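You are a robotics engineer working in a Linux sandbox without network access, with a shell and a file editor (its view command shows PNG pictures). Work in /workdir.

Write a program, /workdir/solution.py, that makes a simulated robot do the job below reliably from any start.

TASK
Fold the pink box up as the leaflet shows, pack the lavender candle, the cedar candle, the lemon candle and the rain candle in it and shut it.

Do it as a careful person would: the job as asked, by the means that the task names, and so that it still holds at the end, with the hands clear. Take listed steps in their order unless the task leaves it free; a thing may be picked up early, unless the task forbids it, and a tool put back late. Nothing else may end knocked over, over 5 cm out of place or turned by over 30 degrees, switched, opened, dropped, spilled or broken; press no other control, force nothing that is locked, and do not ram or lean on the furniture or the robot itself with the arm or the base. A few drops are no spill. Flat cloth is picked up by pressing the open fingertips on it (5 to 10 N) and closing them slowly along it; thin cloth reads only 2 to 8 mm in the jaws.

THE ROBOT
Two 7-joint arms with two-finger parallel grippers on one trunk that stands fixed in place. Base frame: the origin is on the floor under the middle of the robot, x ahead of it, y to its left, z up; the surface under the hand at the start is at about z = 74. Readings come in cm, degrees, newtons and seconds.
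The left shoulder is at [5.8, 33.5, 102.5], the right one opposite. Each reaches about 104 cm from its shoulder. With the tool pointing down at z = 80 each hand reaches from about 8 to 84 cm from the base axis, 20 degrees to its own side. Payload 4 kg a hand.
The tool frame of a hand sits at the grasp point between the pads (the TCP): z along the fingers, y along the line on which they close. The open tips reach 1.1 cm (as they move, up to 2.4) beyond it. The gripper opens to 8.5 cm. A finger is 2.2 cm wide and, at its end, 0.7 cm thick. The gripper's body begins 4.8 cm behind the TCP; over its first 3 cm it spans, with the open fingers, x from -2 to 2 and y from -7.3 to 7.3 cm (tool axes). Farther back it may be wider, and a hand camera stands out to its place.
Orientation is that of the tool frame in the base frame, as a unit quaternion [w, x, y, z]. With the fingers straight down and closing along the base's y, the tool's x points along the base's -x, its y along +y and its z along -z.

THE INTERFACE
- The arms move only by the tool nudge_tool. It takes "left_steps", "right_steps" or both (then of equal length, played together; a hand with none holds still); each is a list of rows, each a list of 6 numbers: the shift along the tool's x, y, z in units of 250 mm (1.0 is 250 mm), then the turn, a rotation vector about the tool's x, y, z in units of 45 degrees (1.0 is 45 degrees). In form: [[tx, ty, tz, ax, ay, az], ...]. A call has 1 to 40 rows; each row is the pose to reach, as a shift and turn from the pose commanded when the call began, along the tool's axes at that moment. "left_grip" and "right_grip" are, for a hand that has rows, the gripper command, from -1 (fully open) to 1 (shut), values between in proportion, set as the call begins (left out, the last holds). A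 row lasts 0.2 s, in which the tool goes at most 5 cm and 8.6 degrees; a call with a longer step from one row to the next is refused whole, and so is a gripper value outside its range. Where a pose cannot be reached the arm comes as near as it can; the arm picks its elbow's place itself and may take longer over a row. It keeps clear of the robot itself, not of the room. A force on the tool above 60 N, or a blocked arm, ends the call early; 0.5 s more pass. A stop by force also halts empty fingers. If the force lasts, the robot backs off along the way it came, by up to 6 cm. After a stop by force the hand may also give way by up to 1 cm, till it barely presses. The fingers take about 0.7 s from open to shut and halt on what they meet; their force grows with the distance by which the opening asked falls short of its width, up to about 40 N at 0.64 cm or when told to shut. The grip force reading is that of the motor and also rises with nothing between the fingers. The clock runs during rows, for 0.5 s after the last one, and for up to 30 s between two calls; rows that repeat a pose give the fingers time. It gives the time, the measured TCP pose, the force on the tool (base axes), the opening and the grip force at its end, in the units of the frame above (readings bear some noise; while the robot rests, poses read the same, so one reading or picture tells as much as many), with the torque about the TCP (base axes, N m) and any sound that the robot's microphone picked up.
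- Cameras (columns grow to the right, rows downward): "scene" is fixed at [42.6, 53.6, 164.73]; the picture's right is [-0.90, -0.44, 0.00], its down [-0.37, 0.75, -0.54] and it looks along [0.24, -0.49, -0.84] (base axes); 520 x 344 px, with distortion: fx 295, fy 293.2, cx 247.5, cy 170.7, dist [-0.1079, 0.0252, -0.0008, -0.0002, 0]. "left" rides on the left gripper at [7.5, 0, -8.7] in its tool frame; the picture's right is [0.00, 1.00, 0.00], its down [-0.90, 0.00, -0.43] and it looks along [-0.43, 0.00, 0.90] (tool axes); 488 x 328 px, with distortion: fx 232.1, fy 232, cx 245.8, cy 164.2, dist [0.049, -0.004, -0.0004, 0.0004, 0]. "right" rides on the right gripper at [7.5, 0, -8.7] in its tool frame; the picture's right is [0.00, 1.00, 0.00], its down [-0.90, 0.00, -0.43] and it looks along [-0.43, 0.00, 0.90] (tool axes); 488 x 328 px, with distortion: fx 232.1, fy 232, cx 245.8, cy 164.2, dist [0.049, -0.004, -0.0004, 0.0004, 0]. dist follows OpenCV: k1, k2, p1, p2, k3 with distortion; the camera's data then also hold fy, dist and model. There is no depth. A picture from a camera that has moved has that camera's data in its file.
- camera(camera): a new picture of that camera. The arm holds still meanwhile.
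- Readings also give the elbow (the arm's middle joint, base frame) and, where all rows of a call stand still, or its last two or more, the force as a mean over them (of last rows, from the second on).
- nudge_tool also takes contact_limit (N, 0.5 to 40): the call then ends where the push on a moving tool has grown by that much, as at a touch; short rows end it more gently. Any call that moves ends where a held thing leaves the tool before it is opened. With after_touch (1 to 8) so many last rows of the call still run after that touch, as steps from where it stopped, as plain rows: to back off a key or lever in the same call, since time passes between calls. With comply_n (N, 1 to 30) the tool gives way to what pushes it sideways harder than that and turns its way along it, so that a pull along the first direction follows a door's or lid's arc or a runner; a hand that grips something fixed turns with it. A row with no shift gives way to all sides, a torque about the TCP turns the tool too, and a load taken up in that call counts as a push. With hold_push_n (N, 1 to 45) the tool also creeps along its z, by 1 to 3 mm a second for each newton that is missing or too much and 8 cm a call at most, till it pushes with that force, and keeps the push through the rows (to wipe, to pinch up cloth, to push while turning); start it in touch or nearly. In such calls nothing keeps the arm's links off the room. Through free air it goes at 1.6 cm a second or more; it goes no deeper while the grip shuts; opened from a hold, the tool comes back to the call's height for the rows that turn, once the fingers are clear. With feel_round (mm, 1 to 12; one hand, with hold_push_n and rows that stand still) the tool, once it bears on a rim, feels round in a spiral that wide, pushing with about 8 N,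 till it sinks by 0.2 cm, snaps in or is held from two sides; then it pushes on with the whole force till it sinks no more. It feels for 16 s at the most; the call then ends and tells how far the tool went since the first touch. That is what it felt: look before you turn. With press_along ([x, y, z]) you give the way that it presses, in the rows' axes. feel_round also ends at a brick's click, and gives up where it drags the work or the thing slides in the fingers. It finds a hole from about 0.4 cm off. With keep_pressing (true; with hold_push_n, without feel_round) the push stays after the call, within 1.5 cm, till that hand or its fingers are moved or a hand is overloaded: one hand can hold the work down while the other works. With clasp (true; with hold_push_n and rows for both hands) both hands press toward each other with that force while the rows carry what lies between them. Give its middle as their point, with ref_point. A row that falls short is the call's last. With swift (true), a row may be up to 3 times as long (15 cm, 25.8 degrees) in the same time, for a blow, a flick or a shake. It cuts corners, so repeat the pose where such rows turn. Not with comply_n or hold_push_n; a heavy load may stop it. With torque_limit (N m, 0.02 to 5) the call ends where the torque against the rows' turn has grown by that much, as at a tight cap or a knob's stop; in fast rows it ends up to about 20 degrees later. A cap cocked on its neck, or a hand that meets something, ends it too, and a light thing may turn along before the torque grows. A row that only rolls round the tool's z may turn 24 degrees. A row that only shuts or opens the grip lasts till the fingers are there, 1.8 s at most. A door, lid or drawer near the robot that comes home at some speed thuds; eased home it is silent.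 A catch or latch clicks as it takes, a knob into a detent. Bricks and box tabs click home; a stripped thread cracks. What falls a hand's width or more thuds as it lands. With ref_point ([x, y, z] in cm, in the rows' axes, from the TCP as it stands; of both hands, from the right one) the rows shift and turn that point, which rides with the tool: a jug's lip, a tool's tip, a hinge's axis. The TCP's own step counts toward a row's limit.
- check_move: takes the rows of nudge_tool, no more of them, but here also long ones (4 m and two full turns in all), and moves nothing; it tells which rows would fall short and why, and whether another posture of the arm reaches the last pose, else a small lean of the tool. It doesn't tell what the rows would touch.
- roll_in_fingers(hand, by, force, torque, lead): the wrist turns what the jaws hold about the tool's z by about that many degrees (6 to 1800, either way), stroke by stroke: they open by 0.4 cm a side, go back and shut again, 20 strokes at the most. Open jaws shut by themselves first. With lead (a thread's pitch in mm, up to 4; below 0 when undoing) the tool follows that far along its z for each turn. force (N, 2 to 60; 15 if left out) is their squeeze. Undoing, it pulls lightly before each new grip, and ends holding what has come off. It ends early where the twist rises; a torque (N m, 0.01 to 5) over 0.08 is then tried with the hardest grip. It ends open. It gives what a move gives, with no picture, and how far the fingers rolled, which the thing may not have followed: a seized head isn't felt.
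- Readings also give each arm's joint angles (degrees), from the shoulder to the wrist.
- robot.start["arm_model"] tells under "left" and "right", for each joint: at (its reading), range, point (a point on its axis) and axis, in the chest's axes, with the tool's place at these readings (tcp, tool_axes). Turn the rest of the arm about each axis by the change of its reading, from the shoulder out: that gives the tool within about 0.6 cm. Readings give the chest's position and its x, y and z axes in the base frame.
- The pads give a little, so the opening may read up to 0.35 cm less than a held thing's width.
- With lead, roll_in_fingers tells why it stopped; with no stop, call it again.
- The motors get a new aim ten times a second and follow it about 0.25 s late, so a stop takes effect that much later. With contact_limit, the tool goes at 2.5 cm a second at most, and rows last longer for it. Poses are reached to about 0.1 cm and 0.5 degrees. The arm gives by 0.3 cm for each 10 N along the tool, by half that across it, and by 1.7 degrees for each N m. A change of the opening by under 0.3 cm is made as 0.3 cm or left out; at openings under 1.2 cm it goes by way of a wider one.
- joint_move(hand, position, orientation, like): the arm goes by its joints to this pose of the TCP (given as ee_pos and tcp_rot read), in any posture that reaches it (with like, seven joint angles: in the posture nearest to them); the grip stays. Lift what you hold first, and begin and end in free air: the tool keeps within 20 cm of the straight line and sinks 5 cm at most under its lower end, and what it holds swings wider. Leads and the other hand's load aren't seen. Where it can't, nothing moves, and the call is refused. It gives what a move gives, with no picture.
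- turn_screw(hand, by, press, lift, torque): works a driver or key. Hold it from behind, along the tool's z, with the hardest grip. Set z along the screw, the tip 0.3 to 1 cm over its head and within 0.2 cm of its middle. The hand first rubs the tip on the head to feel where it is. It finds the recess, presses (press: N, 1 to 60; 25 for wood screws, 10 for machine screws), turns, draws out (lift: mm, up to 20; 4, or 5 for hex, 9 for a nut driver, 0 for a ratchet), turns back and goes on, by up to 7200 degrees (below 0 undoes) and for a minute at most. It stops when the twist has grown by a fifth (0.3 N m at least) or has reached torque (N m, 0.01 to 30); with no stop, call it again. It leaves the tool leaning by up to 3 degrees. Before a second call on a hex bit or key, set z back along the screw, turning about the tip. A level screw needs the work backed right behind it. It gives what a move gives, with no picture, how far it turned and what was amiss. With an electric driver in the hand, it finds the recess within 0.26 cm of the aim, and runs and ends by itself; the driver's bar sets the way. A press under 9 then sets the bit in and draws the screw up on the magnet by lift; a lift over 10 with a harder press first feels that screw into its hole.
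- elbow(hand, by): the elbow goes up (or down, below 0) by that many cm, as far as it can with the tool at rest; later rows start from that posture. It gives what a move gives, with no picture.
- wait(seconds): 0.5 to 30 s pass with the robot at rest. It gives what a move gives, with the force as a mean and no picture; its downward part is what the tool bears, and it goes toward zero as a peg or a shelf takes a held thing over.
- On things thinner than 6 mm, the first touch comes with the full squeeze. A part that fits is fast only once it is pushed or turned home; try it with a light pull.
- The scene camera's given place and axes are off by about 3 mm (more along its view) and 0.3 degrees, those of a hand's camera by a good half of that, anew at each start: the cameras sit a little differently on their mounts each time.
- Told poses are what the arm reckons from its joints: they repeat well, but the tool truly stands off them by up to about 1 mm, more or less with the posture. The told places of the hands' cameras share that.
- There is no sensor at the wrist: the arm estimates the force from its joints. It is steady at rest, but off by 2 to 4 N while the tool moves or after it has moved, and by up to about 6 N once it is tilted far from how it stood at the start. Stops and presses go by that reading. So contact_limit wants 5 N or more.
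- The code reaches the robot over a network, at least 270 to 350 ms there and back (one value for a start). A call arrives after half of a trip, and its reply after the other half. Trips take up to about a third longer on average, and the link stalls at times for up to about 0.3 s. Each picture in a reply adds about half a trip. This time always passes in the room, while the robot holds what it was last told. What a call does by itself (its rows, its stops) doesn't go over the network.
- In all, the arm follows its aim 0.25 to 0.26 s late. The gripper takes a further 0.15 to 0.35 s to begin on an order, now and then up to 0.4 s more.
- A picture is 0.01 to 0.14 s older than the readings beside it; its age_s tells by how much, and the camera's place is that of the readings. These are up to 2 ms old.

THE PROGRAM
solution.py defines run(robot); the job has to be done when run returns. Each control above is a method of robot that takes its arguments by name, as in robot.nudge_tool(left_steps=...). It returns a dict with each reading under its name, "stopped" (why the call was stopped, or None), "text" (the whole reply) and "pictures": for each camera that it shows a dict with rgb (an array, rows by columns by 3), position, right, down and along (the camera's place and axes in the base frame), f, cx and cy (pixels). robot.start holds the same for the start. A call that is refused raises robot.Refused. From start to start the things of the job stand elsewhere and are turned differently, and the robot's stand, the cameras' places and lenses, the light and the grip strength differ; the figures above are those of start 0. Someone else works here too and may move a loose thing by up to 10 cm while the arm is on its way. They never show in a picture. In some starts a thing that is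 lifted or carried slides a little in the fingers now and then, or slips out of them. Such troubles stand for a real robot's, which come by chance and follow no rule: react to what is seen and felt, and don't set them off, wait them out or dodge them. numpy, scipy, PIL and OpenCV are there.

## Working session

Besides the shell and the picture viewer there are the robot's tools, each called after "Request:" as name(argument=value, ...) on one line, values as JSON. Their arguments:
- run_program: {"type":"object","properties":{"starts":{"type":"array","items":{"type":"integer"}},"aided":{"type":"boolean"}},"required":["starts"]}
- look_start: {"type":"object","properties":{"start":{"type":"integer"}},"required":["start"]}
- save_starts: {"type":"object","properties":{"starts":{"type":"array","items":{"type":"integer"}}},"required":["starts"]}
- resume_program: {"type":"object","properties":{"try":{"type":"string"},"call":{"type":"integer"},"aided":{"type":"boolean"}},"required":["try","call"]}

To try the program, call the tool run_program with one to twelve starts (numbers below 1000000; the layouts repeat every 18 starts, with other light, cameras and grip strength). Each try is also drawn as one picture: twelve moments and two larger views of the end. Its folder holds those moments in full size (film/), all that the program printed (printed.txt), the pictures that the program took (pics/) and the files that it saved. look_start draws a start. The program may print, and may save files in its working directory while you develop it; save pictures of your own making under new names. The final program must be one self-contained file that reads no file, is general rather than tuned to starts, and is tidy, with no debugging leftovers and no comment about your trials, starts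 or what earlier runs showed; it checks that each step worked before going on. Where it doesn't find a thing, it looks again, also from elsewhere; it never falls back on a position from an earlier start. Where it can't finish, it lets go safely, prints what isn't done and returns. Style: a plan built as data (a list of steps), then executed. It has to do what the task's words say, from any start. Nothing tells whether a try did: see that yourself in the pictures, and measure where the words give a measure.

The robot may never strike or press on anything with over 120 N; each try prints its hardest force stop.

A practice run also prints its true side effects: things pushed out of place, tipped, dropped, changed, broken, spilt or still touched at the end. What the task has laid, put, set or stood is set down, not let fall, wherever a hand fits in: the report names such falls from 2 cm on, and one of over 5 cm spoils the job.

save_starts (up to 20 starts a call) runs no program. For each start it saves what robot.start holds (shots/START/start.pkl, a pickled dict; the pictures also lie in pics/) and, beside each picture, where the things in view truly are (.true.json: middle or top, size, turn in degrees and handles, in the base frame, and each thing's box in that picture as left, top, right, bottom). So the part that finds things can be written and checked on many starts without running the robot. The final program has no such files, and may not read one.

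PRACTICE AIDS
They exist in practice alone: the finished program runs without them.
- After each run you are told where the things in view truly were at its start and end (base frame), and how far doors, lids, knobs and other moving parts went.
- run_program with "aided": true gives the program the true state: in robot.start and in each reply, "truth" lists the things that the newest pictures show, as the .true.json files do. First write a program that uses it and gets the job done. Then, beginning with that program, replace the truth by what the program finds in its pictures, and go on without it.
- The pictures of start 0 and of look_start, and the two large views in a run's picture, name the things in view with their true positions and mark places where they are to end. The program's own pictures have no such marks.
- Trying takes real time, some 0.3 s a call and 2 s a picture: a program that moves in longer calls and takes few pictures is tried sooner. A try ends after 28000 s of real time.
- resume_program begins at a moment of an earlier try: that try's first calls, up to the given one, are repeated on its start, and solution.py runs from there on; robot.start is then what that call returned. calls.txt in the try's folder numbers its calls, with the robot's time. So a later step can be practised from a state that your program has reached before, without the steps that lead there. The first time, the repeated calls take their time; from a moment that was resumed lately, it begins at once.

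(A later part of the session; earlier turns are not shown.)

Request:
run_program(starts=[14,6,1,9], aided=true)

```text
start 14: the program ran to its end; ended at 811 s after 344 calls; force stops 0; side effects: none; picture: runs/038_start14/film.png
truly, at the start (base frame, cm): pink box middle [64.8, 16.6, 74.1], turned -162.0 degrees; lavender candle middle [56.6, 38.8, 75.7], turned -17.0 degrees; pink box inside top [64.8, 16.4, 74.3], turned -162.0 degrees; cedar candle middle [64.7, 46.8, 75.7], turned 174.0 degrees; lemon candle middle [58.9, -41.4, 75.7], turned 17.0 degrees; rain candle middle [76.8, -33.7, 75.7], turned -144.0 degrees; pink box right front ear middle [51.1, 24.0, 74.1], turned to -0.0 degrees (shut 90.0, open 0.0); pink box inner wall middle [59.6, 32.7, 74.1], turned to -0.0 degrees (shut 90.0, open 0.0); pink box wall top middle [60.4, 30.0, 74.1], turned to -0.0 degrees (shut 90.0, open 0.0); pink box front wall middle [61.3, 27.3, 74.1], turned to -0.0 degrees (shut 90.0, open 0.0); pink box right side middle [54.6, 13.3, 74.1], turned to -0.0 degrees (shut 90.0, open 0.0); pink box right lid wing middle [62.5, -7.6, 74.1], turned to 0.0 degrees (shut 90.0, open 0.0); pink box right back ear middle [58.1, 2.7, 74.1], turned to 0.0 degrees (shut 90.0, open 0.0); pink box left front ear middle [71.5, 30.6, 74.1], turned to -0.0 degrees (shut 90.0, open 0.0); pink box left side middle [75.0, 19.9, 74.1], turned to -0.0 degrees (shut 90.0, open 0.0); pink box lid middle [71.6, -4.3, 74.1], turned to 0.0 degrees (shut 90.0, open 0.0)
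truly, at the end (base frame, cm): pink box middle [52.5, 0.5, 74.2], turned -179.0 degrees; lavender candle middle [54.5, 48.4, 75.7], turned -17.0 degrees; pink box inside top [52.5, 0.4, 74.3], turned -179.0 degrees; cedar candle middle [64.7, 46.8, 75.7], turned 174.0 degrees; lemon candle middle [58.9, -41.4, 75.7], turned 17.0 degrees; rain candle middle [75.6, -42.4, 75.7], turned -144.0 degrees; pink box wall top middle [52.4, 8.9, 79.3], turned to 84.7 degrees (shut 90.0, open 0.0); pink box left front ear middle [57.7, 8.9, 76.8], turned to 89.6 degrees (shut 90.0, open 0.0); pink box inner wall middle [52.4, 8.5, 76.8], turned to 94.4 degrees (shut 90.0, open 0.0); pink box front wall middle [52.4, 9.2, 76.7], turned to 89.5 degrees (shut 90.0, open 0.0); pink box right lid wing middle [45.1, -21.8, 76.1], turned to 93.6 degrees (shut 90.0, open 0.0); pink box right front ear middle [47.1, 8.8, 76.8], turned to 89.6 degrees (shut 90.0, open 0.0); pink box left side middle [60.7, 0.6, 76.7], turned to 88.9 degrees (shut 90.0, open 0.0); pink box lid middle [52.7, -21.4, 74.1], turned to -0.0 degrees (shut 90.0, open 0.0); pink box right back ear middle [47.2, -7.9, 76.8], turned to 88.9 degrees (shut 90.0, open 0.0); pink box lid flap middle [52.8, -30.7, 75.9], turned to 55.1 degrees (shut 90.0, open 0.0)
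truly, parts that move: pink box right front ear turns from 90 (shut) to 0 (open) degrees: -0 at the start, -45.9 to 167 on the way, 89.6 at the end; pink box inner wall turns from 90 (shut) to 0 (open) degrees: -0 at the start, -0 to 108 on the way, 94.4 at the end; pink box wall top turns from 90 (shut) to 0 (open) degrees: -0 at the start, -0 to 95.6 on the way, 84.7 at the end; pink box front wall turns from 90 (shut) to 0 (open) degrees: -0 at the start, -0.1 to 90.6 on the way, 89.5 at the end; pink box right side turns from 90 (shut) to 0 (open) degrees: -0 at the start, -0 to 152.8 on the way, 88.9 at the end; pink box right lid wing turns from 90 (shut) to 0 (open) degrees: 0 at the start, 0 to 170.7 on the way, 93.6 at the end; pink box right back ear turns from 90 (shut) to 0 (open) degrees: 0 at the start, -45.9 to 167.4 on the way, 88.9 at the end; pink box left front ear turns from 90 (shut) to 0 (open) degrees: -0 at the start, -33.6 to 169.4 on the way, 89.6 at the end
=90/94 BW=-0/-0 FFE=86/90  !R4:4 !R2:6 !R6:12
== 330 raise the back wall
    331 nudge L[3.9 8.0 23.0]F[-2.8 -0.4 0.0]w0.0 R[-9.1 -22.6 22.4]F[0.8 0.8 -1.3]w0.0 E33 (52.4 0.5 0.3) FW=90 IW=94 FFE=90 FS=89 FLAP=55 NBE=89 NFE=90 NG=94 WT=85
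    332 nudge L[3.9 7.9 23.0]F[-1.8 -1.1 -0.9]w0.0 R[-12.0 -24.0 22.0]F[1.2 1.1 0.0]w0.0 E33 (52.4 0.5 0.3) FW=90 IW=94 FFE=90 FS=89 FLAP=55 NFE=90 NG=94 NS=89 WT=85
    333 nudge L[-0.1 -1.5 13.3]F[-1.3 0.3 0.1]w0.0 R[-14.6 -12.4 11.8]F[-1.2 0.5 0.7]w0.0 E27 (52.4 0.5 0.3) FW=90 IW=94 FBE=91 FFE=90 FS=89 NBE=89 NFE=90 NG=94 NS=89 WT=85
    334 nudge L[-0.1 -1.6 3.4]F[-1.0 -1.6 -1.1]w0.0 R[-14.6 -12.4 11.8]F[-0.6 0.8 0.6]w0.0 E25 (52.4 0.5 0.3) FW=90 IW=94 FBE=91 FFE=90 FS=89 NBE=89 NFE=90 NS=89 WT=85
    335 nudge L[-0.2 -1.5 2.6]F[-6.1 2.6 19.7]w0.0 R[-14.7 -12.4 11.8]F[-0.7 0.3 0.6]w0.0 E25 (52.5 0.5 0.3) FW=90 IW=94 FBE=91 FFE=90 FS=89 NBE=89 NFE=90 NS=89 WT=85
   >> 336 nudge_tool ["right hand out of reach, approached as far as the arm can: row 2 (row 2: the arm would meet the robot's body; short by 0.9 cm and 0.0 degrees)"]
    336 nudge L[-0.2 -1.5 2.6]F[-6.0 2.4 20.1]w0.0 R[-14.0 -12.3 7.8]F[-0.3 0.5 1.4]w0.0 E25 (52.5 0.4 0.5) FW=90 IW=94 FBE=91 FFE=90 FS=89 NBE=89 NFE=90 NS=89 WT=85
raise the back wall: the right hand fell short of its pose
    337 nudge L[-0.2 -1.5 2.6]F[-5.9 2.4 20.0]w0.0 R[-16.6 -12.0 16.0]F[-0.1 1.3 -1.2]w0.0 E25 (52.5 0.4 0.5) FW=90 IW=94 FBE=91 FFE=90 FS=89 NBE=89 NFE=90 NS=89 WT=85
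    338 nudge L[-0.1 -0.7 16.1]F[-1.5 -0.9 -1.1]w0.0 R[-16.6 -12.0 16.0]F[0.2 0.8 -0.7]w0.0 E28 (52.5 0.5 0.7) FW=90 IW=94 FBE=91 FFE=90 FS=89 NBE=89 NFE=90 NS=89 WT=85
    339 nudge L[3.9 8.0 23.0]F[-1.2 -1.6 -0.1]w0.0 R[-7.6 -17.5 20.8]F[-1.8 -0.4 -0.5]w0.0 E33 (52.5 0.5 0.7) FW=90 IW=94 FFE=90 FS=89 NBE=89 NFE=90 NG=94 WT=85
    340 nudge L[3.9 8.0 23.0]F[-2.3 -2.0 -1.8]w0.0 R[-3.3 -20.1 23.0]F[-1.2 0.9 -1.5]w0.0 E33 (52.5 0.5 0.7) FW=90 IW=94 FFE=90 FG=95 FS=89 NBE=89 NFE=90 NG=94 WT=85
  #342 t806 look x1 r0.91 cpu0.7 E33 F21/2 (52.4 0.5 0.6) in 3.9/4.3 err(-0.11 0.01 -0.1) WT=90/85 IW=90/94 BW=-0/0 FFE=86/90  !R4:4 !R2:6
    343 nudge L[3.9 8.6 26.9]F[-2.1 -1.2 -1.4]w0.0 R[-3.4 -20.1 23.0]F[-1.2 0.9 -1.6]w0.0 E33 (52.5 0.5 0.7) FW=90 IW=94 FFE=90 FG=95 FLAP=55 NBE=89 NG=94 WT=85
    344 nudge L[3.9 8.6 26.9]F[-2.1 -1.1 -1.4]w0.0 R[-4.2 -20.8 26.8]F[0.2 0.5 -1.7]w0.0 E33 (52.5 0.5 0.7) FW=90 IW=94 FFE=90 FS=89 FLAP=55 NBE=89 NFE=90 NG=94 WT=85
Stopped at: raise the back wall. Not done: raise the back wall

start 6: the program ran to its end; ended at 786 s after 344 calls; force stops 0; side effects: none; picture: runs/038_start6/film.png
truly, at the start (base frame, cm): pink box middle [65.5, 6.7, 74.1], turned -170.0 degrees; lavender candle middle [59.2, 42.9, 75.7], turned 121.0 degrees; pink box inside top [65.5, 6.5, 74.3], turned -170.0 degrees; cedar candle middle [74.4, 38.9, 75.7], turned 118.0 degrees; lemon candle middle [61.2, -34.0, 75.7], turned -20.0 degrees; rain candle middle [57.0, -25.1, 75.7], turned -18.0 degrees; pink box right lid wing middle [59.7, -16.9, 74.1], turned to 0.0 degrees (shut 90.0, open 0.0); pink box right back ear middle [56.8, -6.1, 74.1], turned to 0.0 degrees (shut 90.0, open 0.0); pink box lid middle [69.2, -14.9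, 74.1], turned to 0.0 degrees (shut 90.0, open 0.0); pink box back wall middle [67.4, -4.3, 74.1], turned to -0.0 degrees (shut 90.0, open 0.0); pink box right side middle [54.9, 4.9, 74.1], turned to -0.0 degrees (shut 90.0, open 0.0); pink box lid flap middle [71.0, -25.0, 74.1], turned to 0.0 degrees (shut 90.0, open 0.0); pink box right front ear middle [53.0, 16.0, 74.1], turned to -0.0 degrees (shut 90.0, open 0.0); pink box left lid wing middle [78.8, -13.6, 74.1], turned to 0.0 degrees (shut 90.0, open 0.0); pink box inner wall middle [62.6, 23.4, 74.1], turned to -0.0 degrees (shut 90.0, open 0.0); pink box left back ear middle [77.9, -2.5, 74.1], turned to 0.0 degrees (shut 90.0, open 0.0)
truly, at the end (base frame, cm): pink box middle [52.4, 0.6, 74.2], turned -179.0 degrees; lavender candle middle [59.2, 42.9, 75.7], turned 121.0 degrees; pink box inside top [52.4, 0.4, 74.3], turned -179.0 degrees; cedar candle middle [74.4, 38.9, 75.7], turned 118.0 degrees; lemon candle middle [62.0, -42.5, 75.7], turned -20.0 degrees; rain candle middle [72.4, -42.6, 75.7], turned -19.0 degrees; pink box wall top middle [52.3, 9.0, 79.3], turned to 85.6 degrees (shut 90.0, open 0.0); pink box left front ear middle [57.6, 9.0, 76.8], turned to 89.6 degrees (shut 90.0, open 0.0); pink box inner wall middle [52.3, 8.6, 76.8], turned to 93.6 degrees (shut 90.0, open 0.0); pink box front wall middle [52.3, 9.3, 76.7], turned to 89.5 degrees (shut 90.0, open 0.0); pink box right lid wing middle [45.1, -21.7, 76.1], turned to 94.4 degrees (shut 90.0, open 0.0); pink box right front ear middle [47.1, 8.9, 76.8], turned to 89.6 degrees (shut 90.0, open 0.0); pink box left side middle [60.6, 0.7, 76.7], turned to 89.0 degrees (shut 90.0, open 0.0); pink box lid middle [52.7,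 -21.3, 74.1], turned to 0.0 degrees (shut 90.0, open 0.0); pink box right back ear middle [47.2, -7.9, 76.7], turned to 88.2 degrees (shut 90.0, open 0.0); pink box left lid wing middle [60.2, -21.6, 76.1], turned to 94.1 degrees (shut 90.0, open 0.0)
truly, parts that move: pink box right lid wing turns from 90 (shut) to 0 (open) degrees: 0 at the start, 0 to 172 on the way, 94.4 at the end; pink box right back ear turns from 90 (shut) to 0 (open) degrees: 0 at the start, -42.4 to 166.8 on the way, 88.2 at the end; pink box lid turns from 90 (shut) to 0 (open) degrees: 0 at the start, -0.4 to 0 on the way, 0 at the end; pink box back wall turns from 90 (shut) to 0 (open) degrees: -0 at the start, -0.3 to 14.2 on the way, -0 at the end; pink box right side turns from 90 (shut) to 0 (open) degrees: -0 at the start, -0 to 151.9 on the way, 89 at the end; pink box lid flap turns from 90 (shut) to 0 (open) degrees: 0 at the start, 0 to 107.3 on the way, 54.1 at the end; pink box right front ear turns from 90 (shut) to 0 (open) degrees: -0 at the start, -42.4 to 167.9 on the way, 89.6 at the end; pink box left lid wing turns from 90 (shut) to 0 (open) degrees: 0 at the start, 0 to 171.8 on the way, 94.1 at the end
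01 0.08 -0.1) WT=91/86 BW=0/-0 NFE=85/90  !R4:4 !R2:6
== 330 raise the back wall
    331 nudge L[4.1 8.2 23.0]F[1.1 1.0 0.0]w0.0 R[-9.0 -22.6 22.3]F[0.6 0.0 -0.3]w0.0 E33 (52.4 0.5 0.7) FW=90 IW=94 FFE=90 FS=89 FLAP=54 NBE=88 NFE=90 NG=94 WT=86
    332 nudge L[4.1 8.2 23.0]F[1.0 1.5 -0.3]w0.0 R[-12.0 -24.0 22.0]F[1.4 -0.7 -0.7]w0.0 E33 (52.4 0.5 0.7) FW=90 IW=94 FFE=90 FS=89 FLAP=54 NFE=90 NG=94 NS=89 WT=86
    333 nudge L[0.1 -1.5 13.3]F[0.9 1.3 -0.4]w0.0 R[-14.6 -12.3 11.8]F[-0.6 -2.0 -1.2]w0.0 E28 (52.4 0.5 0.7) FW=90 IW=94 FBE=88 FFE=90 FS=89 NBE=88 NFE=90 NG=94 NS=89 WT=86
    334 nudge L[0.1 -1.5 3.5]F[1.8 0.9 0.1]w0.0 R[-14.5 -12.3 11.8]F[-0.2 -2.5 -0.9]w0.0 E25 (52.4 0.5 0.7) FW=90 IW=94 FBE=88 FFE=90 FS=89 NBE=88 NFE=90 NS=89 WT=86
    335 nudge L[0.1 -1.5 2.6]F[-4.3 4.9 18.8]w0.0 R[-14.6 -12.3 11.8]F[-0.2 -2.6 -1.0]w0.0 E25 (52.5 0.5 0.5) FW=90 IW=94 FBE=88 FFE=90 FS=89 NBE=88 NFE=90 NS=89 WT=86
   >> 336 nudge_tool ["right hand out of reach, approached as far as the arm can: row 2 (row 2: the arm would meet the robot's body; short by 0.9 cm and 0.0 degrees)"]
    336 nudge L[0.1 -1.5 2.6]F[-4.3 5.0 19.2]w0.0 R[-13.9 -12.3 7.9]F[0.0 -1.9 -0.6]w0.0 E25 (52.5 0.5 0.7) FW=90 IW=94 FBE=88 FFE=90 FS=89 NBE=88 NFE=90 NS=89 WT=86
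raise the back wall: the right hand fell short of its pose
    337 nudge L[0.1 -1.5 2.6]F[-4.1 4.7 19.0]w0.0 R[-16.5 -11.9 16.1]F[-0.2 -1.2 -2.2]w0.0 E25 (52.5 0.5 0.7) FW=90 IW=94 FBE=88 FFE=90 FS=89 NBE=88 NFE=90 NS=89 WT=86
    338 nudge L[0.1 -0.7 16.0]F[0.7 1.5 0.6]w0.0 R[-16.4 -12.0 16.0]F[-0.3 -1.1 -1.3]w0.0 E28 (52.4 0.6 0.7) FW=90 IW=94 FBE=88 FFE=90 FS=89 NBE=88 NFE=90 NS=89 WT=86
    339 nudge L[4.1 7.9 23.0]F[1.2 0.7 0.1]w0.0 R[-7.4 -17.4 20.8]F[-0.4 -0.9 -0.2]w0.0 E33 (52.4 0.6 0.7) FW=90 IW=94 FFE=90 FS=89 NBE=88 NFE=90 NG=94 WT=86
    340 nudge L[4.1 7.9 23.0]F[1.3 0.4 -0.2]w0.0 R[-3.2 -20.0 23.0]F[-1.3 -0.6 -0.8]w0.0 E33 (52.4 0.6 0.7) FW=90 IW=94 FFE=90 FG=94 FS=89 NBE=88 NFE=90 NG=94 WT=86
  #342 t781 look x1 r0.94 cpu0.6 E33 F20/3 (52.5 0.7 0.6) in 3.9/4.3 err(0.04 0.09 -0.1) WT=92/86 BW=0/-0 NFE=85/90  !R4:4 !R2:6 !R6:12
    343 nudge L[4.1 7.9 23.0]F[1.3 0.4 -0.3]w0.0 R[-4.1 -20.7 26.8]F[-0.2 -1.0 -1.0]w0.0 E33 (52.4 0.6 0.7) FW=90 IW=94 FBE=88 FFE=90 FS=89 NFE=90 NG=94 NS=89 WT=86
    344 nudge L[4.1 8.6 27.0]F[-0.3 1.4 -0.2]w0.0 R[-4.1 -20.7 26.8]F[-0.1 -0.9 -1.1]w0.0 E33 (52.4 0.6 0.7) FW=90 IW=94 FFE=90 FG=94 FS=89 NBE=88 NFE=90 NG=94 WT=86
Stopped at: raise the back wall. Not done: raise the back wall

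start 1: the program ran to its end; ended at 854 s after 382 calls; force stops 0; side effects: none; picture: runs/038_start1/film.png
truly, at the start (base frame, cm): pink box middle [64.4, -0.4, 74.1], turned 170.0 degrees; lavender candle middle [66.2, 28.5, 75.7], turned 82.0 degrees; pink box inside top [64.3, -0.5, 74.3], turned 170.0 degrees; cedar candle middle [63.3, 38.9, 75.7], turned 65.0 degrees; lemon candle middle [83.5, -35.9, 75.7], turned 74.0 degrees; rain candle middle [67.9, -40.1, 75.7], turned 178.0 degrees; pink box right front ear middle [55.8, 12.6, 74.1], turned to -0.0 degrees (shut 90.0, open 0.0); pink box right side middle [53.8, 1.5, 74.1], turned to -0.0 degrees (shut 90.0, open 0.0); pink box wall top middle [66.8, 13.5, 74.1], turned to -0.0 degrees (shut 90.0, open 0.0); pink box front wall middle [66.3, 10.7, 74.1], turned to -0.0 degrees (shut 90.0, open 0.0); pink box inner wall middle [67.3, 16.3, 74.1], turned to -0.0 degrees (shut 90.0, open 0.0); pink box right back ear middle [51.9, -9.5, 74.1], turned to 0.0 degrees (shut 90.0, open 0.0); pink box left front ear middle [76.9, 8.8, 74.1], turned to -0.0 degrees (shut 90.0, open 0.0); pink box back wall middle [62.4, -11.4, 74.1], turned to -0.0 degrees (shut 90.0, open 0.0); pink box left side middle [74.9, -2.2, 74.1], turned to -0.0 degrees (shut 90.0, open 0.0)
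truly, at the end (base frame, cm): pink box middle [59.1, 0.3, 74.1], turned 179.0 degrees; pink box wall top middle [59.1, 8.7, 79.3], turned to 83.2 degrees (shut 90.0, open 0.0); pink box lid middle [59.1, -0.2, 79.4], turned to 89.5 degrees (shut 90.0, open 0.0); pink box lid flap middle [59.1, 7.9, 77.3], turned to 90.6 degrees (shut 90.0, open 0.0); pink box inner wall middle [59.1, 8.3, 76.8], turned to 96.0 degrees (shut 90.0, open 0.0); pink box front wall middle [59.1, 9.0, 76.7], turned to 89.5 degrees (shut 90.0, open 0.0); pink box left lid wing middle [66.6, 0.1, 77.4], turned to 94.2 degrees (shut 90.0, open 0.0); pink box left side middle [67.2, 0.2, 76.7], turned to 89.1 degrees (shut 90.0, open 0.0); pink box back wall middle [59.0, -8.3, 76.7], turned to 89.8 degrees (shut 90.0, open 0.0); pink box right lid wing middle [51.5, 0.2, 77.4], turned to 92.8 degrees (shut 90.0, open 0.0); pink box left back ear middle [64.3, -8.1, 76.7], turned to 89.6 degrees (shut 90.0, open 0.0); pink box right side middle [50.9, 0.4, 76.7], turned to 89.4 degrees (shut 90.0, open 0.0); leaflet middle [95.9, -3.1, 87.3], turned -80.0 degrees
truly, parts that move: pink box right front ear turns from 90 (shut) to 0 (open) degrees: -0 at the start, -54.5 to 167.1 on the way, 89.6 at the end; pink box right side turns from 90 (shut) to 0 (open) degrees: -0 at the start, -0 to 155.1 on the way, 89.4 at the end; pink box wall top turns from 90 (shut) to 0 (open) degrees: -0 at the start, -0 to 97.1 on the way, 83.2 at the end; pink box front wall turns from 90 (shut) to 0 (open) degrees: -0 at the start, -0.1 to 90.6 on the way, 89.5 at the end; pink box inner wall turns from 90 (shut) to 0 (open) degrees: -0 at the start, -0 to 109.5 on the way, 96 at the end; pink box right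 back ear turns from 90 (shut) to 0 (open) degrees: 0 at the start, -54.4 to 167.5 on the way, 89.6 at the end; pink box left front ear turns from 90 (shut) to 0 (open) degrees: -0 at the start, -30.8 to 165.9 on the way, 89.6 at the end; pink box back wall turns from 90 (shut) to 0 (open) degrees: -0 at the start, -0.4 to 90.5 on the way, 89.8 at the end
   368 nudge L[0.1 15.3 13.2]F[-0.3 -1.6 0.3]w0.0 R[-0.0 -38.5 22.8]F[0.7 0.9 -0.2]w8.5 E43 (58.9 0.2 -0.5) FW=90 IW=96 FFE=90 FS=89 LID=-2 FLAP=55 NFE=90 NG=93 NS=90 WT=83
    369 nudge L[0.1 13.4 5.6]F[-1.7 -1.2 1.1]w0.0 R[0.0 -33.0 7.1]F[-1.1 0.9 0.6]w8.5 E43 (58.9 0.2 -0.5) FW=90 IW=96 FFE=90 FG=94 FS=89 LID=-2 FLAP=55 NFE=90 NG=93 WT=83
    370 nudge L[0.0 10.9 5.6]F[0.4 0.8 0.4]w0.0 R[0.0 -33.0 7.2]F[-1.2 1.4 0.6]w8.5 E41 (58.9 0.2 -0.5) FW=90 IW=96 FFE=90 FG=94 FS=89 LID=-2 FLAP=55 NFE=90 NS=90 WT=83
    371 nudge L[-0.0 10.9 5.6]F[-0.4 -2.0 -0.7]w0.0 R[-0.1 -11.0 7.1]F[-0.7 1.1 -0.7]w8.5 E41 (59.0 0.2 -0.2) BW=90 FW=90 IW=96 FBE=90 FFE=90 LID=4 NBE=90 NFE=90 NG=93 WT=83
    372 nudge L[-0.1 10.9 5.6]F[-0.4 -0.7 -1.3]w0.0 R[-0.1 -6.1 7.5]F[-1.4 0.5 0.5]w8.5 E41 (59.0 0.2 -0.5) BW=90 FW=90 IW=96 FBE=90 FFE=90 LID=59 FLAP=55 NBE=90 NFE=90 WT=83
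    373 nudge L[-0.2 12.2 14.9]F[-1.4 0.2 -2.7]w0.0 R[-0.1 -6.1 7.5]F[-1.3 1.2 0.9]w8.5 E41 (59.1 0.3 -0.7) BW=90 FBE=90 FG=94 FS=89 LID=59 FLAP=55 NBE=90 NG=93 NS=89 WT=83
    374 nudge L[-0.1 8.1 11.8]F[0.5 3.0 1.7]w0.0 R[-0.1 -6.2 7.4]F[-2.1 -1.0 0.1]w8.5 E39 (59.1 0.3 -0.7) BW=88 FW=90 IW=96 FBE=89 FG=94 LID=63 FLAP=107 NBE=89 NG=93 WT=83
    375 nudge L[-0.0 8.9 8.6]F[0.3 1.6 0.5]w0.0 R[-0.1 -5.5 6.8]F[-0.8 -4.3 2.1]w8.6 E40 (59.1 0.3 -0.5) BW=88 FW=90 IW=96 FBE=89 FFE=90 LID=75 FLAP=107 NBE=90 NFE=90 WT=83
    376 nudge L[-0.1 9.6 8.0]F[-2.0 0.5 -1.6]w0.0 R[-0.0 -5.1 6.6]F[-1.8 -1.3 2.0]w8.6 E40 (59.1 0.3 -0.5) BW=90 FW=90 IW=96 FBE=90 FFE=90 LID=79 FLAP=96 NBE=90 NFE=90 WT=83
    377 nudge L[-0.1 14.2 13.3]F[0.2 -2.2 -2.3]w0.0 R[-0.0 -5.1 6.4]F[-1.3 0.1 -0.4]w8.6 E42 (59.1 0.3 -0.5) BW=90 FBE=90 FG=94 FS=89 LID=80 FLAP=96 NBE=90 NG=93 NS=89 WT=83
    378 nudge L[-0.1 14.1 13.2]F[0.1 -2.2 -2.3]w0.0 R[-0.0 -4.8 5.8]F[0.5 0.1 1.2]w8.5 E42 (59.1 0.3 -0.5) BW=90 FBE=90 FG=94 FS=89 LID=89 FLAP=91 NBE=90 NG=93 NS=89 WT=83
    379 nudge L[-0.1 14.1 13.2]F[0.2 -2.3 -2.4]w0.0 R[-0.1 -6.8 14.3]F[-1.1 -0.4 -1.7]w8.5 E42 (59.1 0.3 -0.5) BW=90 FW=90 IW=96 FBE=90 FFE=90 LID=90 FLAP=91 NBE=90 NFE=90 WT=83
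    380 nudge L[3.9 8.0 23.1]F[-1.0 -1.3 -1.3]w0.0 R[-2.9 -19.9 23.1]F[-0.9 1.7 -0.1]w0.0 E24 (59.1 0.3 -0.5) BW=90 FW=90 IW=96 FFE=90 FG=94 FS=89 LID=90 FLAP=91 NFE=90 WT=83
  #382 t853 look x1 r0.97 cpu2.8 E49 F3/5 (59.1 0.4 -0.5) in 10.8/10.3 err(0.07 0.13 -0.0) WT=88/83 IW=89/96 BW=89/90 LID=93/90 FLAP=93/91 NFE=82/90 FFE=80/90 FBE=86/90 lav~0.5 ced~0.4 lem~0.4 rai~0.5
The box is folded, packed and shut. 382 853.3

start 9: the program ran to its end; ended at 779 s after 348 calls; force stops 0; side effects: none; picture: runs/038_start9/film.png
truly, at the start (base frame, cm): pink box middle [66.5, 3.1, 74.1], turned 167.0 degrees; lavender candle middle [63.1, 38.7, 75.7], turned -26.0 degrees; pink box inside top [66.4, 3.0, 74.3], turned 167.0 degrees; cedar candle middle [54.5, 32.0, 75.7], turned -58.0 degrees; lemon candle middle [76.5, -25.3, 75.7], turned -97.0 degrees; rain candle middle [65.4, -34.1, 75.7], turned -67.0 degrees; pink box right lid wing middle [52.0, -16.4, 74.1], turned to 0.0 degrees (shut 90.0, open 0.0); pink box lid middle [61.5, -18.2, 74.1], turned to -0.0 degrees (shut 90.0, open 0.0); pink box right back ear middle [53.5, -5.3, 74.1], turned to 0.0 degrees (shut 90.0, open 0.0); pink box lid flap middle [59.2, -28.2, 74.1], turned to -0.0 degrees (shut 90.0, open 0.0); pink box back wall middle [63.9, -7.8, 74.1], turned to 0.0 degrees (shut 90.0, open 0.0); pink box left lid wing middle [70.9, -20.8, 74.1], turned to 0.0 degrees (shut 90.0, open 0.0); pink box right front ear middle [58.6, 16.5, 74.1], turned to 0.0 degrees (shut 90.0, open 0.0); pink box right side middle [56.0, 5.5, 74.1], turned to 0.0 degrees (shut 90.0, open 0.0); pink box left back ear middle [74.4, -10.2, 74.1], turned to 0.0 degrees (shut 90.0,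 open 0.0); pink box wall top middle [69.7, 16.9, 74.1], turned to 0.0 degrees (shut 90.0, open 0.0)
truly, at the end (base frame, cm): pink box middle [52.4, 1.0, 74.2], turned -179.0 degrees; lavender candle middle [63.1, 38.7, 75.7], turned -26.0 degrees; pink box inside top [52.4, 0.9, 74.3], turned -179.0 degrees; cedar candle middle [54.4, 42.5, 75.7], turned -59.0 degrees; lemon candle middle [75.4, -42.5, 75.7], turned -97.0 degrees; rain candle middle [63.4, -42.5, 75.7], turned -67.0 degrees; pink box wall top middle [52.3, 9.4, 79.3], turned to 82.7 degrees (shut 90.0, open 0.0); pink box left front ear middle [57.6, 9.4, 76.8], turned to 89.6 degrees (shut 90.0, open 0.0); pink box inner wall middle [52.3, 9.0, 76.8], turned to 96.5 degrees (shut 90.0, open 0.0); pink box front wall middle [52.3, 9.7, 76.7], turned to 89.5 degrees (shut 90.0, open 0.0); pink box right lid wing middle [45.0, -21.3, 76.1], turned to 93.1 degrees (shut 90.0, open 0.0); pink box right front ear middle [47.0, 9.3, 76.8], turned to 89.6 degrees (shut 90.0, open 0.0); pink box left side middle [60.6, 1.1, 76.7], turned to 88.8 degrees (shut 90.0, open 0.0); pink box lid middle [52.6, -20.9, 74.1], turned to 0.0 degrees (shut 90.0, open 0.0); pink box right back ear middle [47.1, -7.4, 76.8], turned to 87.7 degrees (shut 90.0, open 0.0); pink box left lid wing middle [60.2, -21.2, 76.1], turned to 93.5 degrees (shut 90.0, open 0.0)
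truly, parts that move: pink box right lid wing turns from 90 (shut) to 0 (open) degrees: 0 at the start, 0 to 170.3 on the way, 93.1 at the end; pink box lid turns from 90 (shut) to 0 (open) degrees: -0 at the start, -0.4 to 0.2 on the way, 0 at the end; pink box right back ear turns from 90 (shut) to 0 (open) degrees: 0 at the start, -44.1 to 166.7 on the way, 87.7 at the end; pink box lid flap turns from 90 (shut) to 0 (open) degrees: -0 at the start, -0 to 105.8 on the way, 53.2 at the end; pink box back wall turns from 90 (shut) to 0 (open) degrees: 0 at the start, -0.3 to 12 on the way, -0 at the end; pink box left lid wing turns from 90 (shut) to 0 (open) degrees: 0 at the start, 0 to 171.2 on the way, 93.5 at the end; pink box right front ear turns from 90 (shut) to 0 (open) degrees: 0 at the start, -44.2 to 169 on the way, 89.6 at the end; pink box right side turns from 90 (shut) to 0 (open) degrees: 0 at the start, 0 to 152.3 on the way, 88.8 at the end
=93/96 BW=-0/-0 NFE=83/90 FFE=79/90  !R4:5 !R2:6 !R6:11
== 334 raise the back wall
    335 nudge L[4.0 7.8 22.9]F[0.0 2.2 0.5]w0.0 R[-9.1 -22.8 22.3]F[1.7 1.8 -0.8]w0.0 E33 (52.4 1.0 0.5) FW=90 IW=96 FFE=90 FS=89 FLAP=53 NBE=88 NFE=90 NG=93 WT=83
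    336 nudge L[4.0 7.8 22.9]F[-0.1 2.3 0.4]w0.0 R[-11.9 -24.1 22.1]F[2.3 1.5 0.1]w0.0 E33 (52.4 1.0 0.5) FW=90 IW=96 FFE=90 FS=89 FLAP=53 NFE=90 NG=93 NS=89 WT=83
    337 nudge L[-0.0 -1.5 13.2]F[-0.5 0.7 0.8]w0.0 R[-14.6 -12.4 11.8]F[2.6 2.3 -1.1]w0.0 E28 (52.4 1.0 0.5) FW=90 IW=96 FBE=90 FFE=90 FS=89 NBE=88 NFE=90 NG=93 NS=89 WT=83
    338 nudge L[0.1 -1.5 3.3]F[0.4 1.1 0.5]w0.0 R[-14.6 -12.4 11.9]F[2.6 2.2 -1.0]w0.0 E26 (52.4 1.0 0.5) FW=90 IW=96 FBE=90 FFE=90 FS=89 NBE=88 NFE=90 NS=89 WT=83
    339 nudge L[0.1 -1.4 2.5]F[-5.6 5.9 19.8]w0.0 R[-14.6 -12.4 11.9]F[2.6 2.2 -1.1]w0.0 E26 (52.4 1.0 0.5) FW=90 IW=96 FBE=90 FFE=90 FS=89 NBE=88 NFE=90 NS=89 WT=83
   >> 340 nudge_tool ["right hand out of reach, approached as far as the arm can: row 2 (row 2: the arm would meet the robot's body; short by 0.9 cm and 0.0 degrees)"]
    340 nudge L[0.0 -1.4 2.5]F[-5.4 5.9 19.9]w0.0 R[-14.1 -12.4 7.9]F[2.3 1.8 -0.5]w0.0 E26 (52.4 0.9 0.5) FW=90 IW=96 FBE=90 FFE=90 FS=89 NBE=88 NFE=90 NS=89 WT=83
raise the back wall: the right hand fell short of its pose
    341 nudge L[0.0 -1.4 2.5]F[-5.1 5.7 19.8]w0.0 R[-16.6 -12.0 16.0]F[3.0 2.8 0.2]w0.0 E26 (52.4 0.9 0.5) FW=90 IW=96 FBE=90 FFE=90 FS=89 NBE=88 NFE=90 NS=89 WT=83
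    342 nudge L[-0.0 -0.7 15.9]F[-0.2 1.2 0.6]w0.0 R[-16.5 -12.1 16.0]F[3.0 2.2 0.2]w0.0 E29 (52.4 1.0 0.5) FW=90 IW=96 FBE=90 FFE=90 FS=89 NBE=88 NFE=90 NS=89 WT=83
    343 nudge L[4.0 7.8 22.9]F[0.7 0.2 0.5]w0.0 R[-7.3 -17.6 20.7]F[2.7 2.8 -0.1]w0.0 E33 (52.4 1.0 0.5) FW=90 IW=96 FFE=90 FS=89 NBE=88 NFE=90 NG=93 WT=83
    344 nudge L[4.0 7.8 22.9]F[0.5 0.5 0.8]w0.0 R[-3.1 -20.1 22.9]F[3.6 0.9 -1.4]w0.0 E33 (52.4 1.0 0.5) FW=90 IW=96 FFE=90 FG=94 FS=89 NBE=88 NFE=90 NG=93 WT=83
  #346 t775 look x1 r0.94 cpu0.6 E33 F21/4 (52.3 1.0 0.6) in 3.9/4.2 err(-0.03 -0.07 0.1) WT=92/83 IW=93/96 BW=-0/-0 NFE=83/90 FFE=79/90  !R4:5 !R2:6 !R6:12
    347 nudge L[4.0 7.8 22.9]F[0.5 0.5 0.8]w0.0 R[-4.0 -20.8 26.8]F[1.4 -0.1 -1.2]w0.0 E33 (52.4 1.0 0.5) FW=90 IW=96 FBE=90 FFE=90 FS=89 NFE=90 NG=93 NS=89 WT=83
    348 nudge L[4.0 8.5 26.8]F[0.7 1.4 0.2]w0.0 R[-4.0 -20.8 26.8]F[1.5 0.0 -1.1]w0.0 E34 (52.4 1.0 0.5) FW=90 IW=96 FFE=90 FG=94 FS=89 NBE=88 NFE=90 NG=93 WT=83
Stopped at: raise the back wall. Not done: raise the back wall
```

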